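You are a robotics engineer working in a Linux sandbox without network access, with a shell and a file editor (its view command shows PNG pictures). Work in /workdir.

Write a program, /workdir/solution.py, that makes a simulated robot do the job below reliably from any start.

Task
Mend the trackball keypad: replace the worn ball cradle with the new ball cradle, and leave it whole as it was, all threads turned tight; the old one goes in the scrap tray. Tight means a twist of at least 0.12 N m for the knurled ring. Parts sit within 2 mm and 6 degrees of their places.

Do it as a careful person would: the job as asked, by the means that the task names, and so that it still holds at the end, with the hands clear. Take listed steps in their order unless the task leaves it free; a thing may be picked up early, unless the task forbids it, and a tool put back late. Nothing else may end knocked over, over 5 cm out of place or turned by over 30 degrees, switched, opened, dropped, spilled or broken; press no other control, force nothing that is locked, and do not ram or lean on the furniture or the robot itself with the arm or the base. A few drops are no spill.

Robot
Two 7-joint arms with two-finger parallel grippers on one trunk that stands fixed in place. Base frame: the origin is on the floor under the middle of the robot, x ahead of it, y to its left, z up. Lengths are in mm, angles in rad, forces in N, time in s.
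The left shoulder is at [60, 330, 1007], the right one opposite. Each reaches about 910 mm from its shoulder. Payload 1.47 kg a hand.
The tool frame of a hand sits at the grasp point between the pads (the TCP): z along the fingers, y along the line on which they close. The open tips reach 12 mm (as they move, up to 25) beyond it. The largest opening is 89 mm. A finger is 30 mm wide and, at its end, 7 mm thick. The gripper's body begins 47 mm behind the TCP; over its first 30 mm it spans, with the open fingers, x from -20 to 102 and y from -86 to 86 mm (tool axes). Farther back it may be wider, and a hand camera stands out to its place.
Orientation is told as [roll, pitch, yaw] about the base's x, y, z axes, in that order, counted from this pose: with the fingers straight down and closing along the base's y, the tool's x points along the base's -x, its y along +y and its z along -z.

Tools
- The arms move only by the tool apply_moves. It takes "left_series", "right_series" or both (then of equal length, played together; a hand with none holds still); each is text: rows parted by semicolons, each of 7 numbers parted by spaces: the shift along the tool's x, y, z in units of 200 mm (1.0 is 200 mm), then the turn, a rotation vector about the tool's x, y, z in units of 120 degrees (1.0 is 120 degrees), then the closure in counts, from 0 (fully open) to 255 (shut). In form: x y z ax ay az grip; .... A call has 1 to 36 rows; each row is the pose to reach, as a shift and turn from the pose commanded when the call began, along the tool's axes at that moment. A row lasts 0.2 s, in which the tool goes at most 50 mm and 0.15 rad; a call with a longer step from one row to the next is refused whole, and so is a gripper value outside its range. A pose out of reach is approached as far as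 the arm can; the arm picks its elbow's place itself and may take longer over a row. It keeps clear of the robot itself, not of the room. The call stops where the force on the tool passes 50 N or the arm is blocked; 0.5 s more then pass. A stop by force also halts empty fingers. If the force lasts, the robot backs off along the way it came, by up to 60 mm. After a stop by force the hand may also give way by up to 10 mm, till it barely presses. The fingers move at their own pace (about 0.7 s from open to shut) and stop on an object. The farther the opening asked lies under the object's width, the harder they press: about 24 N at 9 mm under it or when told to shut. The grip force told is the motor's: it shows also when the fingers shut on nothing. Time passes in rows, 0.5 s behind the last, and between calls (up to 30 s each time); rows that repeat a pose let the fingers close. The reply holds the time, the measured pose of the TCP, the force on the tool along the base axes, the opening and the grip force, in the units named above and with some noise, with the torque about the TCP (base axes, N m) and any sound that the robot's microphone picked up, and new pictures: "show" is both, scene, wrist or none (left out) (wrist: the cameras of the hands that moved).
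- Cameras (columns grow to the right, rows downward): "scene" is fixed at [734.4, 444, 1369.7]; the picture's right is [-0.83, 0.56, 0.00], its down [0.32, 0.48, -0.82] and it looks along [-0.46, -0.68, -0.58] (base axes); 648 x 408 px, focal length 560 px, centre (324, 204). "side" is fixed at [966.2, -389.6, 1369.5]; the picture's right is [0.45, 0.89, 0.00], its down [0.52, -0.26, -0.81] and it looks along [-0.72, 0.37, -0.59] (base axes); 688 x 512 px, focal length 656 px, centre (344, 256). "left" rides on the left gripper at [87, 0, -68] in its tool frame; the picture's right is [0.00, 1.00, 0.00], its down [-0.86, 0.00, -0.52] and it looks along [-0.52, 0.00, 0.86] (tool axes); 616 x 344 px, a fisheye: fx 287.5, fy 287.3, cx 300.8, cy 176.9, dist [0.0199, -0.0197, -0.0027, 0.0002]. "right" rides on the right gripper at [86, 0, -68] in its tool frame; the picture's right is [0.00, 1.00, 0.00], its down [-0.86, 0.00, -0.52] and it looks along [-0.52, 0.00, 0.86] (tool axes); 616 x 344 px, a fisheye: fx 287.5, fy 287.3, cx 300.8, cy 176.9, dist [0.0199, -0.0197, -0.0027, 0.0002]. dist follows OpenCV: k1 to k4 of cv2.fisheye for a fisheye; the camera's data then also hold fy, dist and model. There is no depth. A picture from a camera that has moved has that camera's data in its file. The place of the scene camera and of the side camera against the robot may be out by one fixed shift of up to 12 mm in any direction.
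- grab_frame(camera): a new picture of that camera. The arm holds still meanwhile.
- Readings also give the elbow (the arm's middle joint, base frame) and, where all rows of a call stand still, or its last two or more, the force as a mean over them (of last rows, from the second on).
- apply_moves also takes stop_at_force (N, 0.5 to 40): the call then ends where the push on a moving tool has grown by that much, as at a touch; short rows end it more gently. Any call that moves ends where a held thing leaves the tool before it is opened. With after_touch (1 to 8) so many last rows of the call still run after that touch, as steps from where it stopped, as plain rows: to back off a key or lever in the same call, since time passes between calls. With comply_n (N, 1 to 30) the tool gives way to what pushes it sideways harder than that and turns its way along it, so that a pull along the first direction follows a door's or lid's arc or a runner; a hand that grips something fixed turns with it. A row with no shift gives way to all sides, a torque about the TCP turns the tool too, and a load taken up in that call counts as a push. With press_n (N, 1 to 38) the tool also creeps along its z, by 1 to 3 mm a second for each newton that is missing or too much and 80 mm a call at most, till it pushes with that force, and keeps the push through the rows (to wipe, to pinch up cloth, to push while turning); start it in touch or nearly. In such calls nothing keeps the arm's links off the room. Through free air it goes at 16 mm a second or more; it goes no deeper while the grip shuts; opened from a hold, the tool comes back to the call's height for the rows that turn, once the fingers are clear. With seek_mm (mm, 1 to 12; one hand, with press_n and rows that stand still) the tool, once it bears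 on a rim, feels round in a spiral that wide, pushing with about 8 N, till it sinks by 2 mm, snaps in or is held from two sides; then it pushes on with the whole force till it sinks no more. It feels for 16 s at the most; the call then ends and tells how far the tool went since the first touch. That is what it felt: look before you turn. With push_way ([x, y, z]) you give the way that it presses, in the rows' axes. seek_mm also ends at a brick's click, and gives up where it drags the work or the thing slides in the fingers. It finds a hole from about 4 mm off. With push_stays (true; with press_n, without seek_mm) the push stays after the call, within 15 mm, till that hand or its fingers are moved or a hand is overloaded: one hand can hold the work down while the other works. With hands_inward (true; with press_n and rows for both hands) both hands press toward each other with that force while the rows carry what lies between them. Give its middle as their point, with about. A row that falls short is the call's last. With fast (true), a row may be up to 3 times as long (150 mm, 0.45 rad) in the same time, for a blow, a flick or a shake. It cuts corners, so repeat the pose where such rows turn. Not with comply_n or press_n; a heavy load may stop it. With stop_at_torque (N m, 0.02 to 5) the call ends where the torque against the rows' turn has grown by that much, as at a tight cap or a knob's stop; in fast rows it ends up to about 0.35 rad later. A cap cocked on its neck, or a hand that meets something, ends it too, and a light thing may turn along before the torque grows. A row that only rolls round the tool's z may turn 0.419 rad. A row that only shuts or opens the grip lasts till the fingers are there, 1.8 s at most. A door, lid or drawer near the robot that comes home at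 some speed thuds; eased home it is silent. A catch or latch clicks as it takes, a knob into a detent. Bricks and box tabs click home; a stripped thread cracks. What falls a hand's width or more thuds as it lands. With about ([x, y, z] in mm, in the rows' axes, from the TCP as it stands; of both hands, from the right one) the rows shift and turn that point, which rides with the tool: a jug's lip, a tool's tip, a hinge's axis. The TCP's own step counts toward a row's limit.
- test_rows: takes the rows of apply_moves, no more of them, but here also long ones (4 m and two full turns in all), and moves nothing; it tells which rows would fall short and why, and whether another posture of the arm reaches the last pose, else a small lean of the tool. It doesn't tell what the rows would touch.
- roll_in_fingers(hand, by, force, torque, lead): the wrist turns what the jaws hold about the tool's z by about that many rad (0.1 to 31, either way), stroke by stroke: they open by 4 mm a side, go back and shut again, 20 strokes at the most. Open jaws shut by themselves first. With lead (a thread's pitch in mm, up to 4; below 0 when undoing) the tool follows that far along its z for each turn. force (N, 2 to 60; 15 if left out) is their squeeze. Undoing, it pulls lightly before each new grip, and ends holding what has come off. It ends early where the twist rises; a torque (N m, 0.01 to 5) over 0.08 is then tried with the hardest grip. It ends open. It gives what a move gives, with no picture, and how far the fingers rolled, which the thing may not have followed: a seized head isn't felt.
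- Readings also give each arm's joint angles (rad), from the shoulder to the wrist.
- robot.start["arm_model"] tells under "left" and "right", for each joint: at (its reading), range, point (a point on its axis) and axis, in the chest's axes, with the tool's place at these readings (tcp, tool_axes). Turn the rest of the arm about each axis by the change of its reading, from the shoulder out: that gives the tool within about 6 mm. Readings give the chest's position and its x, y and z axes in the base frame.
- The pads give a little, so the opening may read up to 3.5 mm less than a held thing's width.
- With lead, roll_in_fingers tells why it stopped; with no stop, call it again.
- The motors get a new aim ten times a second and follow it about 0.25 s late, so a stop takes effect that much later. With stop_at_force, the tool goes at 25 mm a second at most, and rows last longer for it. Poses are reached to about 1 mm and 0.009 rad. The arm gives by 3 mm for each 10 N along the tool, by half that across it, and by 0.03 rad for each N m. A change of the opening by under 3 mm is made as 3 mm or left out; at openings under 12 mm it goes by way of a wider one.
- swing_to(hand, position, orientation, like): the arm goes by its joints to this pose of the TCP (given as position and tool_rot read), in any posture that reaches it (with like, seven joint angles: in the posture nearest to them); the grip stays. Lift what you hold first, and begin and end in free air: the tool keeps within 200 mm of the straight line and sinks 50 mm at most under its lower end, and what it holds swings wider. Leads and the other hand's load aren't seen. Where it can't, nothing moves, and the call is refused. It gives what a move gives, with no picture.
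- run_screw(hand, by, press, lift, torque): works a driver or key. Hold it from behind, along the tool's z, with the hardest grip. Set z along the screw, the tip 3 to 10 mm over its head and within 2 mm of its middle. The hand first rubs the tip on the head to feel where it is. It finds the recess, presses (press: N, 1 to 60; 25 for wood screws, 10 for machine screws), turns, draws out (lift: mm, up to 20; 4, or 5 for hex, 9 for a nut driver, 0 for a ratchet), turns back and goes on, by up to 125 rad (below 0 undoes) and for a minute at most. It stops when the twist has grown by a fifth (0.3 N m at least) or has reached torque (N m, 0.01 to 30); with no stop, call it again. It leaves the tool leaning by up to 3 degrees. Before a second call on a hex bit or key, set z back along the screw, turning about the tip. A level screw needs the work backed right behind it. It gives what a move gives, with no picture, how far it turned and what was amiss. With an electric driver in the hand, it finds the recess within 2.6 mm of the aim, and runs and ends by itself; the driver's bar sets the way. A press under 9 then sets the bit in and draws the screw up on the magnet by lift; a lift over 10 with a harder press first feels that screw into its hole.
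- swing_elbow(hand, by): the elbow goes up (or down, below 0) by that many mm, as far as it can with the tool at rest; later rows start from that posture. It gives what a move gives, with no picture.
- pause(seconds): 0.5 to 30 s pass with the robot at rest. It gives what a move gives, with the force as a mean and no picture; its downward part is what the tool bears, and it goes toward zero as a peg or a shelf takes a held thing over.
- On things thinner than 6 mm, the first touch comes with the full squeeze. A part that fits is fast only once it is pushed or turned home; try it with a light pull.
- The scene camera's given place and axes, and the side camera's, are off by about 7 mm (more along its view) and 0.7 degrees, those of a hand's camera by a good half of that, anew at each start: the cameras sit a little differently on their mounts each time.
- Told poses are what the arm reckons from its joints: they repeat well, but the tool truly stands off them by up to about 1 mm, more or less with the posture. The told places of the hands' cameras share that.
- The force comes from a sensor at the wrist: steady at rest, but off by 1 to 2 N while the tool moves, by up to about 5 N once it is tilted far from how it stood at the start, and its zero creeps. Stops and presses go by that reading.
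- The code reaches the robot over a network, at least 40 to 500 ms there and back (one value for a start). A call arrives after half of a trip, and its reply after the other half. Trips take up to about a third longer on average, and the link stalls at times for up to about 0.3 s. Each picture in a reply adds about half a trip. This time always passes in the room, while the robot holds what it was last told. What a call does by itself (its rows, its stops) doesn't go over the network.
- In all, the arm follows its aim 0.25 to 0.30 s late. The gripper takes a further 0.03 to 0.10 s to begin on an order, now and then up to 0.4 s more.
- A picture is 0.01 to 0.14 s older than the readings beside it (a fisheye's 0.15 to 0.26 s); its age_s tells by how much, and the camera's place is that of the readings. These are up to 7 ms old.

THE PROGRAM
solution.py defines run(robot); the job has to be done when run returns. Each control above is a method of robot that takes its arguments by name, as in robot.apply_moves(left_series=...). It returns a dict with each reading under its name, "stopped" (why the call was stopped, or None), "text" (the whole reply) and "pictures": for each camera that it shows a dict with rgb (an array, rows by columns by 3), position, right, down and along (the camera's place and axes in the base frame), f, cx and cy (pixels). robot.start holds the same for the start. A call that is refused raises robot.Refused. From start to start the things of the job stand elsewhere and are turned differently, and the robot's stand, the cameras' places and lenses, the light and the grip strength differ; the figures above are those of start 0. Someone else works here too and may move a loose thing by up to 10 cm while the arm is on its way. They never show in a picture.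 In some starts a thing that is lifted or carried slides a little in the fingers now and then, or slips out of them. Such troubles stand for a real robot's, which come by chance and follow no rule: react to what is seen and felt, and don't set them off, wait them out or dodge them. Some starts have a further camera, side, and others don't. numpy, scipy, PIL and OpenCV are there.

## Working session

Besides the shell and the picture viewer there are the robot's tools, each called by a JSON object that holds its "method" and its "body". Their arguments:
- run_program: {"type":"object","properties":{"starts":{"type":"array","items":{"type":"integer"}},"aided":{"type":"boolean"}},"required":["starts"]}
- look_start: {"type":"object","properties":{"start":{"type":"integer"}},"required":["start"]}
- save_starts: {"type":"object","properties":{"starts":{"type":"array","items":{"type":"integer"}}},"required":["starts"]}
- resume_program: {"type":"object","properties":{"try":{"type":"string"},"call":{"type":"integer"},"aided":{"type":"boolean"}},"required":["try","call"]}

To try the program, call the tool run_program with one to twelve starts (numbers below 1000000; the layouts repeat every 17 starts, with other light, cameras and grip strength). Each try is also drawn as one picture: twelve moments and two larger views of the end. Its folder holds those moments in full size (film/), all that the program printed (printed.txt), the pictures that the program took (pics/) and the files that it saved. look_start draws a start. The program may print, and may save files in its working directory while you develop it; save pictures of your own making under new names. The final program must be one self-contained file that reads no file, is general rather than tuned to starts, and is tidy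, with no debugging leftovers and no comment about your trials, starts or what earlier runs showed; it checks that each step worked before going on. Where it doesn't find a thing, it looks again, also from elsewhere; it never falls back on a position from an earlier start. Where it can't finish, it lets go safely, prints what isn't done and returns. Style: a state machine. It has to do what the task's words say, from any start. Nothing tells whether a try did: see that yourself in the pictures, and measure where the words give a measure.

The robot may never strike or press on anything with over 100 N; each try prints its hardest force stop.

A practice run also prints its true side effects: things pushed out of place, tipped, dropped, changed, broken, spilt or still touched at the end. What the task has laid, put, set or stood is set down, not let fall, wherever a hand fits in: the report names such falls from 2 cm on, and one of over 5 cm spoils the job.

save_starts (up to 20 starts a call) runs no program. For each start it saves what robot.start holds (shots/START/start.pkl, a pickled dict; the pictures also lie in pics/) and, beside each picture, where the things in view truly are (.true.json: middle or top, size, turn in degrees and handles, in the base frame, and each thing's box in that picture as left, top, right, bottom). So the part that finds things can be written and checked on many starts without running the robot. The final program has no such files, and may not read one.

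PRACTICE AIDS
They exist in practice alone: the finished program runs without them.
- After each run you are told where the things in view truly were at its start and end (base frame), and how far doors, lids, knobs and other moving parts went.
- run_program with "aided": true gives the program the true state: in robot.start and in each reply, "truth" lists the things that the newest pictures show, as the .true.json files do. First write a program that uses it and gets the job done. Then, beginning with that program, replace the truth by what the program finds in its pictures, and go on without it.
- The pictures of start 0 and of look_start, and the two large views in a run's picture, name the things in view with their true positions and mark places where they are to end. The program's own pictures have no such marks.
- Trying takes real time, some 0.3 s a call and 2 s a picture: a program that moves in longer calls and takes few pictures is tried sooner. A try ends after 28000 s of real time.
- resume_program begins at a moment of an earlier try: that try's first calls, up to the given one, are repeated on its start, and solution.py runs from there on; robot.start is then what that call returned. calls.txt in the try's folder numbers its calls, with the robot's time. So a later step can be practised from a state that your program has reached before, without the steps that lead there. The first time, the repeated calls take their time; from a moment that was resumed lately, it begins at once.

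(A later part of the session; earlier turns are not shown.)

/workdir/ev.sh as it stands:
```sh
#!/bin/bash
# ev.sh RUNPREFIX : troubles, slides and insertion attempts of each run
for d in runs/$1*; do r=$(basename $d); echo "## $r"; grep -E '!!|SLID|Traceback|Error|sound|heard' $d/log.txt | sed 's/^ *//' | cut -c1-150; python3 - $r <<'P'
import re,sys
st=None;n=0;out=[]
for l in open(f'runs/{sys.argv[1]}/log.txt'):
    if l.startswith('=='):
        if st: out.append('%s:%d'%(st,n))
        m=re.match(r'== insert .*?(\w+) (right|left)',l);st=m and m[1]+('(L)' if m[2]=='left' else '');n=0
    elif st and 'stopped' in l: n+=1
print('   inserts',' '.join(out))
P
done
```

{"method": "run_program", "body": {"starts": [235,252,253,237,238,239]}}

```text
start 235: the program ran to its end; ended at 727 s after 483 calls; force stops 0; side effects: none; picture: runs/045_start235/film.png
truly, at the start (base frame, mm): trackball keypad middle [696.0, 68.0, 814.0], turned -88.0 degrees; ball cradle middle [599.0, -18.0, 808.0], turned -90.0 degrees; tracking ball middle [686.0, 8.0, 844.0], turned -88.0 degrees; ball collar middle [686.0, 8.0, 838.0], turned -88.0 degrees; knurled ring middle [686.0, 8.0, 825.0], turned -88.0 degrees; scrap tray inside top [585.0, 205.0, 804.0], turned -90.0 degrees; parts dish middle [680.0, -145.0, 809.0], turned -90.0 degrees; dummy spring middle [585.0, -345.0, 814.0], turned -90.0 degrees; giant switch housing middle [585.0, -425.0, 812.0], turned -87.0 degrees; scrap tray middle [585.0, 205.0, 809.0], turned -90.0 degrees; contact leaf middle [685.0, -381.0, 819.0], turned -90.0 degrees; slotted holder middle [685.0, -405.0, 806.0], turned -90.0 degrees; switch opener lever middle [851.0, 10.0, 1016.0], turned to 60.0 degrees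 (shut 60.0, open 0.0); light module middle [685.0, -431.0, 819.0], turned -90.0 degrees; electric screwdriver middle [645.0, 307.0, 808.0], turned -10.0 degrees
truly, at the end (base frame, mm): trackball keypad middle [696.0, 67.0, 814.0], turned -88.0 degrees; ball cradle middle [686.0, 7.0, 830.0], turned -89.0 degrees; tracking ball middle [686.0, 7.0, 844.0], turned -92.0 degrees; ball collar middle [686.0, 7.0, 838.0], turned -89.0 degrees; knurled ring middle [686.0, 7.0, 825.0], turned 105.0 degrees; worn ball cradle middle [585.0, 206.0, 812.0], turned -103.0 degrees; scrap tray inside top [585.0, 205.0, 804.0], turned -90.0 degrees; giant switch housing middle [585.0, -425.0, 812.0], turned -87.0 degrees; water jug middle [650.0, 490.0, 884.0], turned 90.0 degrees; dummy spring middle [585.0, -345.0, 814.0], turned -90.0 degrees
truly, parts that move: switch opener lever turns from 60 (shut) to 0 (open) degrees: 60 at the start, 60 to 60 on the way, 60 at the end
insert: the tracking ball has slid in the fingers
The ring is tight at 0.20 N m.
The keypad is mended, and the worn cradle is in the scrap tray.

start 252: the program ran to its end; ended at 693 s after 455 calls; force stops 0; side effects: none; picture: runs/045_start252/film.png
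truly, at the start (base frame, mm): trackball keypad middle [696.0, 68.0, 814.0], turned -88.0 degrees; ball cradle middle [599.0, -18.0, 808.0], turned -90.0 degrees; tracking ball middle [686.0, 8.0, 844.0], turned -88.0 degrees; ball collar middle [686.0, 8.0, 838.0], turned -88.0 degrees; knurled ring middle [686.0, 8.0, 825.0], turned -88.0 degrees; scrap tray inside top [585.0, 205.0, 804.0], turned -90.0 degrees; dummy spring middle [585.0, -345.0, 814.0], turned -90.0 degrees; parts dish middle [680.0, -145.0, 809.0], turned -90.0 degrees; giant switch housing middle [585.0, -425.0, 812.0], turned -87.0 degrees; contact leaf middle [685.0, -381.0, 819.0], turned -90.0 degrees; scrap tray middle [585.0, 205.0, 809.0], turned -90.0 degrees; slotted holder middle [685.0, -405.0, 806.0], turned -90.0 degrees; light module middle [685.0, -431.0, 819.0], turned -90.0 degrees
truly, at the end (base frame, mm): trackball keypad middle [695.0, 68.0, 814.0], turned -89.0 degrees; ball cradle middle [684.0, 7.0, 830.0], turned -88.0 degrees; tracking ball middle [684.0, 7.0, 844.0], turned -96.0 degrees; ball collar middle [684.0, 8.0, 838.0], turned -89.0 degrees; knurled ring middle [684.0, 7.0, 825.0], turned 101.0 degrees; worn ball cradle middle [588.0, 204.0, 812.0], turned -74.0 degrees; scrap tray inside top [585.0, 205.0, 804.0], turned -90.0 degrees; giant switch housing middle [585.0, -425.0, 812.0], turned -87.0 degrees; water jug middle [650.0, 490.0, 884.0], turned 90.0 degrees; dummy spring middle [585.0, -345.0, 814.0], turned -90.0 degrees
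truly, parts that move: switch opener lever turns from 60 (shut) to 0 (open) degrees: 60 at the start, 60 to 60 on the way, 60 at the end
The ring is tight at 0.21 N m.
The keypad is mended, and the worn cradle is in the scrap tray.

start 253: the program ran to its end; ended at 721 s after 451 calls; force stops 0; side effects: none; picture: runs/045_start253/film.png
truly, at the start (base frame, mm): trackball keypad middle [677.0, 95.0, 814.0], turned -81.0 degrees; ball cradle middle [601.0, -138.0, 808.0], turned -58.0 degrees; tracking ball middle [675.0, 34.0, 844.0], turned -81.0 degrees; ball collar middle [675.0, 34.0, 838.0], turned -81.0 degrees; knurled ring middle [675.0, 34.0, 825.0], turned -81.0 degrees; scrap tray inside top [585.0, 255.0, 804.0], turned -90.0 degrees; dummy spring middle [585.0, -295.0, 814.0], turned -90.0 degrees; scrap tray middle [585.0, 255.0, 809.0], turned -90.0 degrees; parts dish middle [680.0, -95.0, 809.0], turned -90.0 degrees; giant switch housing middle [585.0, -375.0, 812.0], turned -87.0 degrees
truly, at the end (base frame, mm): trackball keypad middle [676.0, 93.0, 814.0], turned -82.0 degrees; ball cradle middle [672.0, 32.0, 830.0], turned -82.0 degrees; tracking ball middle [672.0, 32.0, 844.0], turned -90.0 degrees; ball collar middle [673.0, 32.0, 838.0], turned -81.0 degrees; knurled ring middle [672.0, 32.0, 825.0], turned 101.0 degrees; worn ball cradle middle [586.0, 254.0, 812.0], turned -64.0 degrees; scrap tray inside top [585.0, 255.0, 804.0], turned -90.0 degrees; giant switch housing middle [585.0, -375.0, 812.0], turned -87.0 degrees; water jug middle [650.0, 540.0, 884.0], turned 90.0 degrees; dummy spring middle [585.0, -295.0, 814.0], turned -90.0 degrees
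truly, parts that move: switch opener lever turns from 60 (shut) to 0 (open) degrees: 60 at the start, 60 to 60 on the way, 60 at the end
The ring is tight at 0.22 N m.
The keypad is mended, and the worn cradle is in the scrap tray.

start 237: the program ran to its end; ended at 558 s after 347 calls; force stops 0; side effects: none; picture: runs/045_start237/film.png
truly, at the start (base frame, mm): trackball keypad middle [495.0, -31.0, 814.0], turned -95.0 degrees; ball cradle middle [443.0, -173.0, 808.0], turned -43.0 degrees; tracking ball middle [478.0, -90.0, 844.0], turned -95.0 degrees; ball collar middle [478.0, -90.0, 838.0], turned -95.0 degrees; knurled ring middle [478.0, -90.0, 825.0], turned -95.0 degrees; scrap tray inside top [485.0, 155.0, 804.0], turned -90.0 degrees; scrap tray middle [485.0, 155.0, 809.0], turned -90.0 degrees; electric screwdriver middle [545.0, 257.0, 808.0], turned -10.0 degrees; parts dish middle [580.0, -195.0, 809.0], turned -90.0 degrees; dummy spring middle [485.0, -395.0, 814.0], turned -90.0 degrees; switch opener lever middle [751.0, -40.0, 1016.0], turned to 60.0 degrees (shut 60.0, open 0.0); giant switch housing middle [485.0, -475.0, 812.0], turned -87.0 degrees; water jug middle [550.0, 440.0, 884.0], turned 90.0 degrees; contact leaf middle [585.0, -431.0, 819.0], turned -90.0 degrees
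truly, at the end (base frame, mm): trackball keypad middle [495.0, -31.0, 814.0], turned -95.0 degrees; ball cradle middle [478.0, -89.0, 830.0], turned -95.0 degrees; tracking ball middle [478.0, -89.0, 844.0], turned -96.0 degrees; ball collar middle [478.0, -90.0, 838.0], turned -94.0 degrees; knurled ring middle [477.0, -90.0, 825.0], turned 35.0 degrees; worn ball cradle middle [487.0, 155.0, 812.0], turned -110.0 degrees; scrap tray inside top [485.0, 155.0, 804.0], turned -90.0 degrees; water jug middle [550.0, 440.0, 884.0], turned 90.0 degrees; giant switch housing middle [485.0, -475.0, 812.0], turned -87.0 degrees; dummy spring middle [485.0, -395.0, 814.0], turned -90.0 degrees; lamp plinth middle [540.0, -590.0, 810.0], turned -90.0 degrees; light module middle [585.0, -481.0, 819.0], turned -90.0 degrees; contact leaf middle [585.0, -431.0, 819.0], turned -90.0 degrees; slotted holder middle [585.0, -455.0, 806.0], turned -90.0 degrees; electric screwdriver middle [545.0, 257.0, 808.0], turned -10.0 degrees
truly, parts that move: switch opener lever turns from 60 (shut) to 0 (open) degrees: 60 at the start, 60 to 60 on the way, 60 at the end
The ring is tight at 0.22 N m.
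The keypad is mended, and the worn cradle is in the scrap tray.

start 238: the program ran to its end; ended at 633 s after 364 calls; force stops 0; side effects: none; picture: runs/045_start238/film.png
truly, at the start (base frame, mm): trackball keypad middle [493.0, -129.0, 814.0], turned -102.0 degrees; ball cradle middle [619.0, -103.0, 808.0], turned -157.0 degrees; tracking ball middle [468.0, -185.0, 844.0], turned -102.0 degrees; ball collar middle [468.0, -185.0, 838.0], turned -102.0 degrees; knurled ring middle [468.0, -185.0, 825.0], turned -102.0 degrees; scrap tray inside top [485.0, 55.0, 804.0], turned -90.0 degrees; scrap tray middle [485.0, 55.0, 809.0], turned -90.0 degrees; electric screwdriver middle [545.0, 157.0, 808.0], turned -10.0 degrees; water jug middle [550.0, 340.0, 884.0], turned 90.0 degrees; parts dish middle [580.0, -295.0, 809.0], turned -90.0 degrees; dummy spring middle [485.0, -495.0, 814.0], turned -90.0 degrees; switch opener lever middle [751.0, -140.0, 1016.0], turned to 60.0 degrees (shut 60.0, open 0.0); giant switch housing middle [485.0, -575.0, 812.0], turned -87.0 degrees; contact leaf middle [585.0, -531.0, 819.0], turned -90.0 degrees
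truly, at the end (base frame, mm): trackball keypad middle [491.0, -130.0, 814.0], turned -103.0 degrees; ball cradle middle [466.0, -185.0, 830.0], turned 137.0 degrees; tracking ball middle [466.0, -185.0, 844.0], turned -104.0 degrees; ball collar middle [466.0, -185.0, 838.0], turned -103.0 degrees; knurled ring middle [466.0, -186.0, 825.0], turned 42.0 degrees; worn ball cradle middle [486.0, 56.0, 812.0], turned -105.0 degrees; scrap tray inside top [485.0, 55.0, 804.0], turned -90.0 degrees; dummy spring middle [485.0, -495.0, 814.0], turned -90.0 degrees; giant switch housing middle [485.0, -575.0, 812.0], turned -87.0 degrees; water jug middle [550.0, 340.0, 884.0], turned 90.0 degrees; contact leaf middle [585.0, -531.0, 819.0], turned -90.0 degrees; light module middle [585.0, -581.0, 819.0], turned -90.0 degrees; slotted holder middle [585.0, -555.0, 806.0], turned -90.0 degrees; lamp plinth middle [540.0, -690.0, 810.0], turned -90.0 degrees
truly, parts that move: switch opener lever turns from 60 (shut) to 0 (open) degrees: 60 at the start, 60 to 60 on the way, 60 at the end
The ring is tight at 0.21 N m.
The keypad is mended, and the worn cradle is in the scrap tray.

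start 239: the program ran to its end; ended at 618 s after 360 calls; force stops 0; side effects: none; picture: runs/045_start239/film.png
truly, at the start (base frame, mm): trackball keypad middle [585.0, -13.0, 814.0], turned -74.0 degrees; ball cradle middle [450.0, -310.0, 808.0], turned 62.0 degrees; tracking ball middle [590.0, -74.0, 844.0], turned -74.0 degrees; ball collar middle [590.0, -74.0, 838.0], turned -74.0 degrees; knurled ring middle [590.0, -74.0, 825.0], turned -74.0 degrees; scrap tray inside top [444.0, 30.0, 804.0], turned 88.0 degrees; parts dish middle [580.0, -195.0, 809.0], turned -90.0 degrees; scrap tray middle [444.0, 30.0, 809.0], turned 88.0 degrees; dummy spring middle [485.0, -395.0, 814.0], turned -90.0 degrees; electric screwdriver middle [545.0, 257.0, 808.0], turned -10.0 degrees; contact leaf middle [585.0, -431.0, 819.0], turned -90.0 degrees; giant switch housing middle [485.0, -475.0, 812.0], turned -87.0 degrees; switch opener lever middle [751.0, -40.0, 1016.0], turned to 60.0 degrees (shut 60.0, open 0.0); slotted holder middle [585.0, -455.0, 806.0], turned -90.0 degrees; keyboard switch middle [720.0, -259.0, 812.0], turned -84.0 degrees; light module middle [585.0, -481.0, 819.0], turned -90.0 degrees
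truly, at the end (base frame, mm): trackball keypad middle [584.0, -12.0, 814.0], turned -74.0 degrees; ball cradle middle [589.0, -74.0, 830.0], turned 44.0 degrees; tracking ball middle [589.0, -74.0, 844.0], turned -76.0 degrees; ball collar middle [588.0, -73.0, 838.0], turned -61.0 degrees; knurled ring middle [589.0, -73.0, 825.0], turned 125.0 degrees; worn ball cradle middle [445.0, 31.0, 812.0], turned -86.0 degrees; scrap tray inside top [444.0, 30.0, 804.0], turned 88.0 degrees; water jug middle [550.0, 440.0, 884.0], turned 90.0 degrees; giant switch housing middle [485.0, -475.0, 812.0], turned -87.0 degrees; dummy spring middle [485.0, -395.0, 814.0], turned -90.0 degrees; lamp plinth middle [540.0, -590.0, 810.0], turned -90.0 degrees; light module middle [585.0, -481.0, 819.0], turned -90.0 degrees; contact leaf middle [585.0, -431.0, 819.0], turned -90.0 degrees; slotted holder middle [585.0, -455.0, 806.0], turned -90.0 degrees; electric screwdriver middle [545.0, 257.0, 808.0], turned -10.0 degrees
truly, parts that move: switch opener lever turns from 60 (shut) to 0 (open) degrees: 60 at the start, 60 to 60 on the way, 60 at the end
The ring is tight at 0.20 N m.
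The keypad is mended, and the worn cradle is in the scrap tray.
```

```bash
cd /workdir; ./ev.sh 045; for d in runs/045*; do echo $d $(grep -c 'find_part.*None' $d/log.txt) $(grep -c 'find_plate.*None' $d/log.txt) $(grep 'find_part' $d/log.txt | sed 's/.* //; s/)//' | sort -n | head -3); done; grep -E '^==|find_part ball collar|choose_grip ball collar' runs/045_start239/log.txt | grep collar | cut -c1-140
```

```text
## 045_start235
INHAND tracking ball [0.28, 0.37, 1.95] tilt 0.4 SLID
!! TROUBLE the tracking ball has slid in the fingers call 271
   inserts cradle:1 ball:0 ball:1 collar:1 ring:2
## 045_start237
   inserts cradle:1 ball:1 collar:1 ring:1
## 045_start238
INHAND worn ball cradle [-1.74, -0.18, 0.3] tilt 1.5 SLID
   inserts cradle:3 ball:1 collar:1 ring:1
## 045_start239
   inserts cradle:1 ball:1 collar:1 ring:1
## 045_start252
INHAND worn ball cradle [2.12, 0.24, -2.35] tilt 1.4 SLID
   inserts cradle:2 ball:1 collar:1 ring:2
## 045_start253
   inserts cradle:1 ball:1 collar:1 ring:1
runs/045_start235 0 0 1.57 1.58 1.60
runs/045_start237 0 0 1.60 1.60 1.61
runs/045_start238 0 0 1.53 1.54 1.56
runs/045_start239 1 0 0.00 1.09 1.64
runs/045_start252 0 0 1.61 1.64 1.65
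runs/045_start253 0 0 1.47 1.48 1.49
== fetch ball collar right call 126 t 223.8
   choose_grip ball collar [588.61, -73.59, 826.03] [589.36, -73.97, 800.03] -> (0.25 0.25 0.00)
== set_down ball collar right call 137 t 240.7
== verify ball collar right call 145 t 256.8
   find_part ball collar .. -> ([479.77, -188.57, 800.03] 1.76)
== fetch ball collar right call 240 t 404.2
   find_part ball collar .. -> ([498.49, -280.42, 800.03] 1.78)
   find_part ball collar .. -> ([498.66, -280.47, 800.03] 1.75)
   choose_grip ball collar [498.66, -280.47, 800.03] [588.17, -72.74, 800.03] -> (0.25 0.25 0.00)
   find_part ball collar .. -> ([498.72, -279.93, 800.03] 1.68)
== insert ball collar right call 258 t 427.9
== verify ball collar right call 266 t 447.8
```

```bash
cd /workdir && ls && cat build.sh && wc -l src/*.py
```

```text
__pycache__
build.sh
crop.py
e1.py
ed.py
ev.sh
ex
geo.py
ins.py
lg.sh
lib.py
m0.npy
mont.py
pics
runs
shots
show.py
sol.py
solution.py
solution_final1.py
solution_final2.py
src
src_ctx3
src_ctx5a
src_ctx6a
src_ctx7a
src_final1
src_final2
src_old_ctx2
start0
summ.py
t1.py
t10.py
t11.py
t12.py
t13.py
t14.py
t15.py
t16.py
t17.py
t18.py
t19.py
t2.py
t20.py
t21.py
t22.py
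t23.py
t24.py
t25.py
t26.py
t27.py
t28.py
t29.py
t3.py
t30.py
t31.py
t32.py
t33.py
t34.py
t35.py
t36.py
t37.py
t38.py
t39.py
t4.py
t40.py
t41.py
t42.py
t43.py
t44.py
t45.py
t46.py
t5.py
t6.py
t7.py
t8.py
t9.py
v
#!/bin/bash
cd /workdir
cat src/1_model.py src/2_vision.py src/3_arm.py src/4_job.py > sol.py
if [ "$1" = final ]; then cp sol.py solution.py; else
(cat sol.py; echo "_DEVWRAP='find_part find_plate fit_stack calibrate bearing_angle free_spot choose_grip choose_rescue find_stray hold'.split()"; cat src/dev.py; [ -n "$1" ] && cat "$1") > solution.py; fi
python3 -m py_compile solution.py
  160 src/1_model.py
  308 src/2_vision.py
  236 src/3_arm.py
  868 src/4_job.py
   67 src/dev.py
 1639 total
```

```bash
cd /workdir && cat src/1_model.py src/2_vision.py
```

```text
"""Mend the trackball keypad: swap its worn ball cradle for the new one.

The knurled ring is unscrewed, ring, collar and ball are laid aside, the worn cradle goes to the
scrap tray, and the stack is rebuilt on the new cradle. Everything is found with the hand cameras,
whose mounts are calibrated on the keypad itself. Lengths are in mm, angles in rad.
"""
from collections import namedtuple
from functools import cached_property
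from itertools import product

import cv2
import numpy as np
from scipy.optimize import least_squares, minimize
from scipy.spatial.transform import Rotation

UP = np.array([0.0, 0.0, 1.0])


# ---------------------------------------------------------------------------------------------
# What the things look like
# ---------------------------------------------------------------------------------------------

# An arc of a circle round a part's axis (or of a ball's outline). It spans `start` to `stop`
# degrees on either side of the direction toward the camera.
Arc = namedtuple("Arc", "radius height start stop sphere", defaults=(0, 180, False))

# held: opening read while it is gripped. grip: height of the fingertips over its foot.
# seat: height of its foot over the bench when fitted. entry: how far over that it can first catch.
# edges: its outline when it lies free. shown: what stays visible of that on the keypad.
# faces: where it shows its colour. match: the least score at which it is recognised when it lies anyhow.
Part = namedtuple("Part", "name colour radius height held grip seat entry match edges shown faces")

RING = Part(
    "knurled ring", "brass", 27.3, 14.2, held=54.3, grip=2.5, seat=22.3, entry=30.0, match=1.95,
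    edges=(Arc(27.0, 0, 0, 70), Arc(26.6, 14.2), Arc(22.0, 14.0)),
    shown=(Arc(26.7, 0, 0, 70), Arc(26.6, 14.2, 0, 110), Arc(21.8, 14.2, 0, 70)),
    faces=(Arc(24.5, 14.2), Arc(27.0, 7, 0, 60)))
COLLAR = Part(
    "ball collar", "beige", 23.0, 24.6, held=42.3, grip=7.0, seat=26.0, entry=13.0, match=1.95,
    edges=(Arc(23.0, 0, 0, 70), Arc(21.0, 24.2, 90, 180), Arc(16.6, 24.8)),
    shown=(Arc(21.1, 24.2, 90, 180), Arc(16.65, 24.8, 0, 90), Arc(17.0, 18, 130, 180, sphere=True)),
    faces=(Arc(19.0, 24.6), Arc(21.3, 13, 0, 60)))
BALL = Part(
    "tracking ball", "red", 17.0, 34.0, held=33.9, grip=14.5, seat=27.0, entry=3.0, match=2.7,
    edges=(Arc(16.8, 17, sphere=True),),
    shown=(Arc(17.05, 17, 60, 180, sphere=True), Arc(17.3, 10.8, 0, 60)),
    faces=(Arc(13.0, 17, sphere=True), Arc(8.0, 17, sphere=True)))
NEW_CRADLE = Part(
    "new ball cradle", "white", 18.8, 15.8, held=37.2, grip=7.5, seat=22.0, entry=5.0, match=1.95,
    edges=(Arc(18.6, 0, 0, 70), Arc(18.8, 15.8)),
    shown=(Arc(18.8, 15.8),),
    faces=(Arc(16.0, 14), Arc(8.0, 10)))
WORN_CRADLE = NEW_CRADLE._replace(name="worn ball cradle", colour="dark", match=1.7)

# How the parts look from below. The cradles and the ball show the same outline either way up.
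UNDERSIDES = {
    RING: RING._replace(edges=(Arc(27.0, 0, 0, 70), Arc(26.6, 14.2), Arc(23.7, 14.2)),
                        faces=(Arc(25.3, 14.2), Arc(27.0, 7, 0, 60))),
    COLLAR: COLLAR._replace(edges=(Arc(21.0, 0.4, 0, 60), Arc(23.3, 24.6, 50, 180), Arc(19.4, 24.6)),
                            faces=(Arc(21.3, 24.6), Arc(21.3, 11, 0, 60)))}

BEARING_RADIUS, BEARING_HEIGHT = 13.0, 11.0     # the three ruby bearings in a cradle
RING_TIGHT = 18.0                               # height of the ring's foot when screwed home
THREAD_PITCH = 2.0
TIGHT_TWIST, AIM_TWIST = 0.16, 0.19             # N m: least accepted, and aimed at

# The threaded neck that carries the stack: its place on the keypad and its outline.
NECK_AT = np.array([60.0, -12.0])
NECK_RADIUS, NECK_TOP = 23.0, 26.0
NECK_FOOT = Arc(NECK_RADIUS, 18, 0, 80)
NECK_HULL = (Arc(NECK_RADIUS + 1, 18), Arc(NECK_RADIUS + 1, NECK_TOP))
NECK_BARE = (NECK_FOOT, Arc(22.4, NECK_TOP, 100, 180), Arc(19.5, NECK_TOP), Arc(2.8, 22))

# A flat rectangular thing: half its length and width, the height of its rim and of its floor.
Plate = namedtuple("Plate", "name colour half rim floor")
KEYPAD = Plate("keypad", "green", (95.0, 50.0), 18.0, 18.0)
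SCRAP_TRAY = Plate("scrap tray", "red", (42.5, 37.5), 18.0, 4.0)
PARTS_DISH = Plate("parts dish", "blue", (42.5, 37.5), 18.0, 4.0)
TRAY_WALL = 5.5
KEYS = ((-92.0, 4.0), (-41.0, 41.0), 28.0)      # their span along and across the keypad, their top

BENCH_GUESS = 800.0                             # rough bench height; the true one is felt
WOOD = np.float32([0.63, 0.52, 0.40])           # pictures are balanced to give the bench this colour

# Hue (degrees), saturation and value in a balanced picture, each as (from, to).
COLOURS = {
    "red": ((-25, 19), (0.42, 2), (0.16, 2)),
    "green": ((47, 160), (0.12, 0.55), (0.12, 0.7)),
    "blue": ((180, 250), (0.12, 2), (0.2, 2)),
    "brass": ((22, 62), (0.52, 2), (0.12, 2)),
    "beige": ((15, 65), (0.08, 0.29), (0.36, 2)),
    "white": ((-999, 999), (-1, 0.24), (0.34, 2)),
    "dark": ((-999, 999), (-1, 0.32), (0.07, 0.47)),
    "wood": ((22, 41), (0.22, 0.50), (0.38, 0.9)),
}


class Trouble(Exception):
    """A step didn't work out; it may be tried again."""


def unit(vector):
    return vector / (np.linalg.norm(vector, axis=-1, keepdims=True) + 1e-12)


def gap(a, b):
    """Level distance between places."""
    return np.linalg.norm(np.asarray(a)[..., :2] - np.asarray(b)[..., :2], axis=-1)


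def at_height(place, z):
    return np.array([place[0], place[1], z], float)


def wrap(angle, period=2 * np.pi):
    return (angle + period / 2) % period - period / 2


def turned(xy, angle):
    c, s = np.cos(angle), np.sin(angle)
    return np.asarray(xy) @ np.array([[c, s], [-s, c]])


def grid(centre, half, step):
    """A square of level places round a centre, as rows (y) by columns (x) by 2."""
    span = np.arange(-round(half / step), round(half / step) + 1) * step
    return np.stack(np.meshgrid(centre[0] + span, centre[1] + span), -1)


def with_height(xy, z):
    return np.concatenate([xy, np.broadcast_to(z, xy.shape[:-1])[..., None]], -1)


def raised(arcs, by):
    return tuple(arc._replace(height=arc.height + by) for arc in arcs)


def surround(part):
    """Arcs a little outside a part's outline."""
    if part is BALL:
        return [part.edges[0]._replace(radius=part.radius + 4)]
    return [Arc(part.radius + 4, part.height, 90, 180), Arc(part.radius + 5, 0, 0, 90)]


def half_extent(part, axis):
    """How far a part reaches below its middle when its axis points this way."""
    if part is BALL:
        return part.radius
    return part.radius * np.hypot(*axis[:2]) + part.height / 2 * abs(axis[2])


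def stack_edges(stack, ring_height):
    """Outline of the neck with these parts on it, with heights over the bench."""
    if not stack:
        return NECK_BARE
    if RING in stack:
        return raised(RING.shown, ring_height) + raised(COLLAR.shown, COLLAR.seat)
    return (NECK_FOOT,) + raised(stack[-1].shown, stack[-1].seat)


# ---------------------------------------------------------------------------------------------
# Seeing
# ---------------------------------------------------------------------------------------------

class View:
    """A hand camera's picture. `mount` corrects the camera's told place (shift, then turn).
    `clear` is 1 where the picture is to be searched, 0 on the hand and beyond the lens's circle."""

    def __init__(self, picture, mount):
        self.picture, self.masks = picture, {}
        self.remount(mount)
        rows, columns = np.indices(np.shape(picture["rgb"])[:2])
        self.clear = np.float32(np.hypot(columns - picture["cx"], rows - picture["cy"]) < 1.04 * picture["f"])

    def remount(self, mount):
        told = np.array([self.picture[axis] for axis in ("right", "down", "along")], float).T
        self.axes = told @ Rotation.from_rotvec(mount[3:]).as_matrix()
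        self.eye = np.array(self.picture["position"], float) + told @ mount[:3]

    def pixels(self, points):
        lens = self.picture
        ray = (points - self.eye) @ self.axes
        off_axis = np.hypot(ray[..., 0], ray[..., 1]) + 1e-9
        angle = np.arctan2(off_axis, ray[..., 2])
        bent = np.polyval([*lens["dist"][::-1], 1.0], np.minimum(angle, 1.3) ** 2) * angle / off_axis
        return np.stack([lens["cx"] + lens["f"] * bent * ray[..., 0],
                         lens["cy"] + lens["fy"] * bent * ray[..., 1]], -1)

    @staticmethod
    def sample(image, pixels, mode=cv2.INTER_LINEAR):
        return cv2.remap(image, pixels.astype(np.float32), None, mode)

    @cached_property
    def balanced(self):
        """The picture with light and colour cast taken out, judged by the bench's wood."""
        rgb = np.asarray(self.picture["rgb"], np.float32) / 255
        hue, saturation, value = cv2.split(cv2.cvtColor(rgb, cv2.COLOR_RGB2HSV))
        wood = (hue > 10) & (hue < 55) & (saturation > 0.22) & (saturation < 0.6) & (value > 0.25)
        if wood.sum() < 2000:
            return rgb
        wood &= saturation > 0.75 * np.percentile(saturation[wood], 75)     # the floor is paler
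        return rgb * (WOOD / np.median(rgb[wood], axis=0))

    @cached_property
    def hsv(self):
        hue, saturation, value = cv2.split(
            cv2.cvtColor(cv2.GaussianBlur(self.balanced, (0, 0), 0.8), cv2.COLOR_RGB2HSV))
        return np.where(hue > 300, hue - 360, hue), saturation, value

    @cached_property
    def slopes(self):
        lab = cv2.cvtColor(np.clip(self.balanced * 0.8, 0, 1), cv2.COLOR_RGB2Lab)
        lab = cv2.GaussianBlur(lab, (0, 0), 0.7)
        return cv2.Sobel(lab, -1, 1, 0) / 8, cv2.Sobel(lab, -1, 0, 1) / 8

    def hide(self, points):
        """Leave the hull of these points out of all searches."""
        cv2.fillConvexPoly(self.clear, cv2.convexHull(np.int32(self.pixels(np.reshape(points, (-1, 3))))), 0)

    def mask(self, colour):
        """How well each pixel has this colour, from 0 to 1."""
        if colour not in self.masks:
            mask = 1 - self.mask("green") if colour == "dark" else 1.0      # green in shadow is dull too
            for channel, (low, high), soft in zip(self.hsv, COLOURS[colour], (6, 0.06, 0.06)):
                mask = mask * np.clip(np.minimum(channel - low, high - channel) / soft + 0.5, 0, 1)
            self.masks[colour] = np.float32(mask)
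        return self.masks[colour]

    def trace(self, arcs, feet, axis=UP, spacing=2.5):
        """Points and tangents of arcs, one row for each place of the part's foot (and axis)."""
        feet, axis = np.reshape(feet, (-1, 1, 3)), np.reshape(axis, (-1, 1, 3))
        toward = self.eye - feet
        near = unit(toward - np.sum(toward * axis, -1, keepdims=True) * axis)
        side = np.cross(axis, near)
        points, tangents = [], []
        for arc in arcs:
            span = np.radians(arc.stop - arc.start)
            count = round(max(arc.radius, 8) * span / spacing) + 1
            angles = np.radians(arc.start) + span * (np.arange(count) + 0.5) / count
            angles = np.r_[-angles, angles][:, None]
            centre, first, radius = feet + arc.height * axis, near, arc.radius
            if arc.sphere:
                sight = self.eye - centre
                share = radius / np.linalg.norm(sight, axis=-1, keepdims=True)
                centre, first = centre + sight * share ** 2, np.cross(side, unit(sight))
                radius = radius * np.sqrt(1 - share ** 2)
            points.append(centre + radius * (first * np.cos(angles) + side * np.sin(angles)))
            tangents.append(side * np.cos(angles) - first * np.sin(angles))
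        return np.concatenate(points, 1), np.concatenate(tangents, 1)

    def edge_score(self, arcs, feet, axis=UP):
        """How sharply the picture changes across these arcs."""
        points, tangents = self.trace(arcs, feet, axis)
        pixels = self.pixels(points)
        along = unit(self.pixels(points + 0.1 * tangents) - pixels)
        right, down = (self.sample(slope, pixels, cv2.INTER_CUBIC) for slope in self.slopes)
        across = np.linalg.norm(right * along[..., 1:] - down * along[..., :1], axis=-1)
        return np.sqrt(across / (1 + across / 12)).mean(-1)

    def share(self, colours, arcs, feet, axis=UP):
        """The share of these arcs that is in view and has one of these colours."""
        pixels = self.pixels(self.trace(arcs, feet, axis, spacing=7)[0])
        seen = self.sample(self.clear, pixels)
        tinted = np.max([self.sample(self.mask(colour), pixels) for colour in colours], axis=0)
        return (tinted * seen).mean(-1) / np.maximum(seen.mean(-1), 0.5)

    def likeness(self, part, feet):
        """How well a part's colour fills its faces and gives way to the ground round it, up to 1."""
        grounds = [colour for colour in ("wood", "green", "blue", "red") if colour != part.colour]
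        return self.share([part.colour], part.faces, feet) * self.share(grounds, surround(part), feet)

    def blob_score(self, part, middles):
        """How well a patch of a part's colour and size shows round these places, up to 1."""
        inside = [Arc(share * part.radius, 0, sphere=True) for share in (0.4, 0.85)]
        outside = [Arc(np.hypot(part.radius, part.height / 2 * (part is not BALL)) + 4, 0, sphere=True)]
        return self.share([part.colour], inside, middles) * (1 - self.share([part.colour], outside, middles)) ** 2

    def pose_score(self, part, middles, axes, edge_weight):
        """How well a part in these poses matches in colour and, so weighted, in outline."""
        scores, facing = np.zeros(len(middles)), np.sum((self.eye - middles) * axes, -1) > 0
        for looks, rows, sign in ((part, facing, 1), (UNDERSIDES.get(part, part), ~facing, -1)):
            if rows.any():
                axis = sign * axes[rows]
                feet = middles[rows] - axis * part.height / 2
                tint = self.share([part.colour], looks.faces, feet, axis)
                spill = self.share([part.colour], surround(part), feet, axis)
                scores[rows] = tint * (1 - 0.7 * spill)
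                if edge_weight:
                    scores[rows] *= self.edge_score(looks.edges, feet, axis) ** edge_weight
        return scores

    def shows_neck(self, neck):
        """Whether something round stands on the keypad's green at this place."""
        outside, inside = (self.share([KEYPAD.colour], [arc], neck)[0] for arc in
                           (Arc(NECK_RADIUS + 8, KEYPAD.rim, 0, 80), Arc(NECK_RADIUS - 4, NECK_TOP, 0, 80)))
        return outside - inside > 0.7


def climb(score, start, steps):
    """The nearest top of a score, and its value there."""
    simplex = np.vstack([start, start + np.diag(steps)])
    result = minimize(lambda x: -score(x), start, method="Nelder-Mead",
                      options={"initial_simplex": simplex, "xatol": 0.02, "fatol": 1e-3})
    return result.x, -result.fun


def fit_upright(view, arcs, foot, within):
    """Where an upright outline stands near `foot`, at that height, and how well it fits."""
    feet = with_height(grid(foot, within, 0.8).reshape(-1, 2), foot[2])
    best = feet[np.argmax(view.edge_score(arcs, feet))]
    xy, score = climb(lambda xy: view.edge_score(arcs, at_height(xy, foot[2]))[0], best[:2], [0.4, 0.4])
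    return at_height(xy, foot[2]), score


def fit_stack(view, stack, neck):
    """The neck's axis near `neck`, the height of the ring if it is on it, and how well they fit."""
    heights = np.arange(RING_TIGHT, RING.seat + 1, 0.5) if RING in stack else [RING_TIGHT]
    fits = [(*fit_upright(view, stack_edges(stack, height), neck, 10), height) for height in heights]
    neck, sharpness, height = max(fits, key=lambda fit: fit[1])
    return neck, height, sharpness


def find_part(view, part, feet):
    """The foot of a part that stands near one of these places, or None, and how well it matches."""
    tinted = cv2.dilate(view.mask(part.colour) * view.clear, np.ones((9, 9), np.uint8))
    on_top = view.pixels(view.trace(part.faces[:1], feet, spacing=30)[0])
    feet = feet[view.sample(tinted, on_top).mean(-1) > 0.6]
    if not len(feet):
        return None, 0.0
    scores, best, found = view.likeness(part, feet), 0.92, None
    for _ in range(5):
        index = np.argmax(scores)
        if scores[index] < 0.25:
            break
        foot, sharpness = fit_upright(view, part.edges, feet[index], 5)
        tint = view.likeness(part, foot)[0]
        if tint > 0.48 and sharpness > 1.3 and tint * sharpness > best:
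            best, found = tint * sharpness, foot
        scores[gap(feet, feet[index]) < part.radius] = 0
    return found, 0.0 if found is None else best


def blobs(views, part, centre, within, support, count):
    """The likeliest middles of a part that lies anyhow round `centre`."""
    places = grid(centre, within, 5.0).reshape(-1, 2)
    heights = np.arange(0, 50, 5) if len(views) > 1 else [2]
    middles = np.stack([with_height(places, support(places) + part.height / 2 + height) for height in heights])
    scores = np.array([np.mean([view.blob_score(part, layer) for view in views], axis=0) for layer in middles])
    for _ in range(count):
        best = np.unravel_index(np.argmax(scores), scores.shape)
        if scores[best] > 0.15:
            yield middles[best]
        scores[gap(middles, middles[best]) < 1.3 * part.radius] = 0


def fit_pose(views, part, middle):
    """The score, middle and axis of a part near `middle`, by a swarm of poses that closes in."""
    random = np.random.default_rng(0)
    middles, axes = middle + random.normal(size=(5000, 3)) * [4, 4, 7], unit(random.normal(size=(5000, 3)))
    for spread, edge_weight in ((2.5, 0), (1.8, 0), (1.2, 1), (0.8, 2), (0.5, 2), (0.3, 2), (0.15, 2), (0, 2)):
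        scores = np.mean([view.pose_score(part, middles, axes, edge_weight) for view in views], axis=0)
        best = np.argsort(-scores)[:40]
        found = scores[best[0]], middles[best[0]], axes[best[0]]
        middles, axes = np.tile(middles[best], (24, 1)), np.tile(axes[best], (24, 1))
        middles[40:] += spread * random.normal(size=middles[40:].shape)
        axes[40:] = unit(axes[40:] + 0.06 * spread * random.normal(size=axes[40:].shape))
        axes[-240:] *= -1
    return found


def find_stray(views, part, centre, within, support):
    """The middle and the axis of a part that lies anyhow round `centre`, or None."""
    fits = [fit_pose(views, part, middle) for middle in blobs(views, part, centre, within, support, 6)]
    score, middle, axis = max(fits, key=lambda fit: fit[0], default=(0, None, None))
    if score < part.match:
        return None
    if part is BALL:
        return middle, UP
    if part not in UNDERSIDES:
        axis = axis * np.sign(axis[2])
    if part is NEW_CRADLE:
        if all(bearing_angle(view, middle - axis * part.height / 2, axis) is None for view in views):
            axis = -axis
    return middle, axis


def bearing_angle(view, foot, axis=UP):
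    """Direction of one of the new cradle's three bearings, or None if they don't show."""
    angles = np.linspace(0, 2 * np.pi, 120, endpoint=False)
    first = unit(np.cross([0, 1, 0], axis))
    circle = np.outer(np.cos(angles), first) + np.outer(np.sin(angles), np.cross(axis, first))
    rings = foot + BEARING_HEIGHT * axis + (BEARING_RADIUS + np.arange(-3, 3.1))[:, None, None] * circle
    rgb = view.sample(view.balanced, view.pixels(rings))
    redness = ((rgb[..., 0] - rgb[..., 1]) / (rgb[..., 0] + rgb[..., 1] + 1e-6)).max(0)
    redness = np.where(redness > 0.15, redness, 0)
    if not redness.any():
        return None
    return np.angle(redness @ np.exp(3j * angles)) / 3


def plate_regions(plate, xy):
    """In a plate's own axes: where it has its colour, where not, its whole, and a band round it."""
    beyond = np.max(np.abs(xy) - plate.half, axis=-1)
    whole, band = beyond < 0, (beyond > 3) & (beyond < 18)
    if plate is not KEYPAD:
        return whole, band, whole, band
    return whole & ~on_keys(xy) & (gap(xy, NECK_AT) > 30), band | on_keys(xy), whole, band


def on_keys(xy):
    (x0, x1), (y0, y1), _ = KEYS
    return (xy[..., 0] > x0) & (xy[..., 0] < x1) & (xy[..., 1] > y0) & (xy[..., 1] < y1)


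def match_plate(view, plate, centre, within, step, yaws, bench):
    """Best place (x, y, yaw) of a plate within a square, and its score from 0 to 1."""
    size = np.hypot(*plate.half) + 20
    places = grid(centre, within + size, step)
    pixels = view.pixels(with_height(places, bench + plate.rim / 2))
    seen = view.sample(view.clear, pixels)
    tinted, wooden = (view.sample(view.mask(colour), pixels) * seen for colour in (plate.colour, "wood"))
    best = (None, 0.0)
    for yaw in yaws:
        shares, regions = [], np.float32(plate_regions(plate, turned(grid((0, 0), size, step), -yaw)))
        for image, region in zip((tinted, tinted, wooden, wooden), regions):
            area = np.maximum(cv2.matchTemplate(seen, region, cv2.TM_CCORR), 0.5 * region.sum())
            shares.append(cv2.matchTemplate(image, region, cv2.TM_CCORR) / area)
        scores = (shares[0] - shares[1]) * np.minimum(1.2 - 1.5 * shares[2], 1) * np.minimum(shares[3] / 0.6, 1)
        row, column = np.unravel_index(np.argmax(scores), scores.shape)
        if scores[row, column] > best[1]:
            margin = round(size / step)
            best = (np.r_[places[row + margin, column + margin], yaw], scores[row, column])
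    return best


def find_plate(view, plate, centre, within, bench):
    """Place (x, y, yaw) of a plate round `centre`, or None."""
    yaws = np.radians(np.arange(0, 360 if plate is KEYPAD else 180, 6))
    place, score = match_plate(view, plate, centre, within, 5.0, yaws, bench)
    if score < 0.4:
        return None
    place, score = match_plate(view, plate, place, 9, 1.5, place[2] + np.radians(np.arange(-6, 7)), bench)
    return place if score > 0.45 else None


def calibrate(views, arcs, foot):
    """The camera's mount, from views of one upright outline that stands near `foot`.
    Returns it with the outline's place and the greatest misfit of a view (pixels)."""
    mount, height = np.zeros(6), UP * np.mean([arc.height for arc in arcs])
    spread = np.r_[5.0, 5.0, 8.0, [0.008] * 3]
    for within in (22, 8, 3, 2):
        marks = []
        for view in views:
            view.remount(mount)
            marks.append(view.pixels(fit_upright(view, arcs, foot, within)[0] + height))

        def misfit(x):
            errors = []
            for view, mark in zip(views, marks):
                view.remount(x[:6])
                errors.extend(view.pixels(at_height(x[6:], foot[2]) + height) - mark)
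            return np.r_[errors, 0.3 * x[:6] / spread]

        result = least_squares(misfit, np.r_[mount, foot[:2]], x_scale=np.r_[spread, 5, 5], loss="soft_l1")
        mount, foot = result.x[:6], at_height(result.x[6:], foot[2])
    return mount, foot, np.abs(result.fun[:-6]).max()
```

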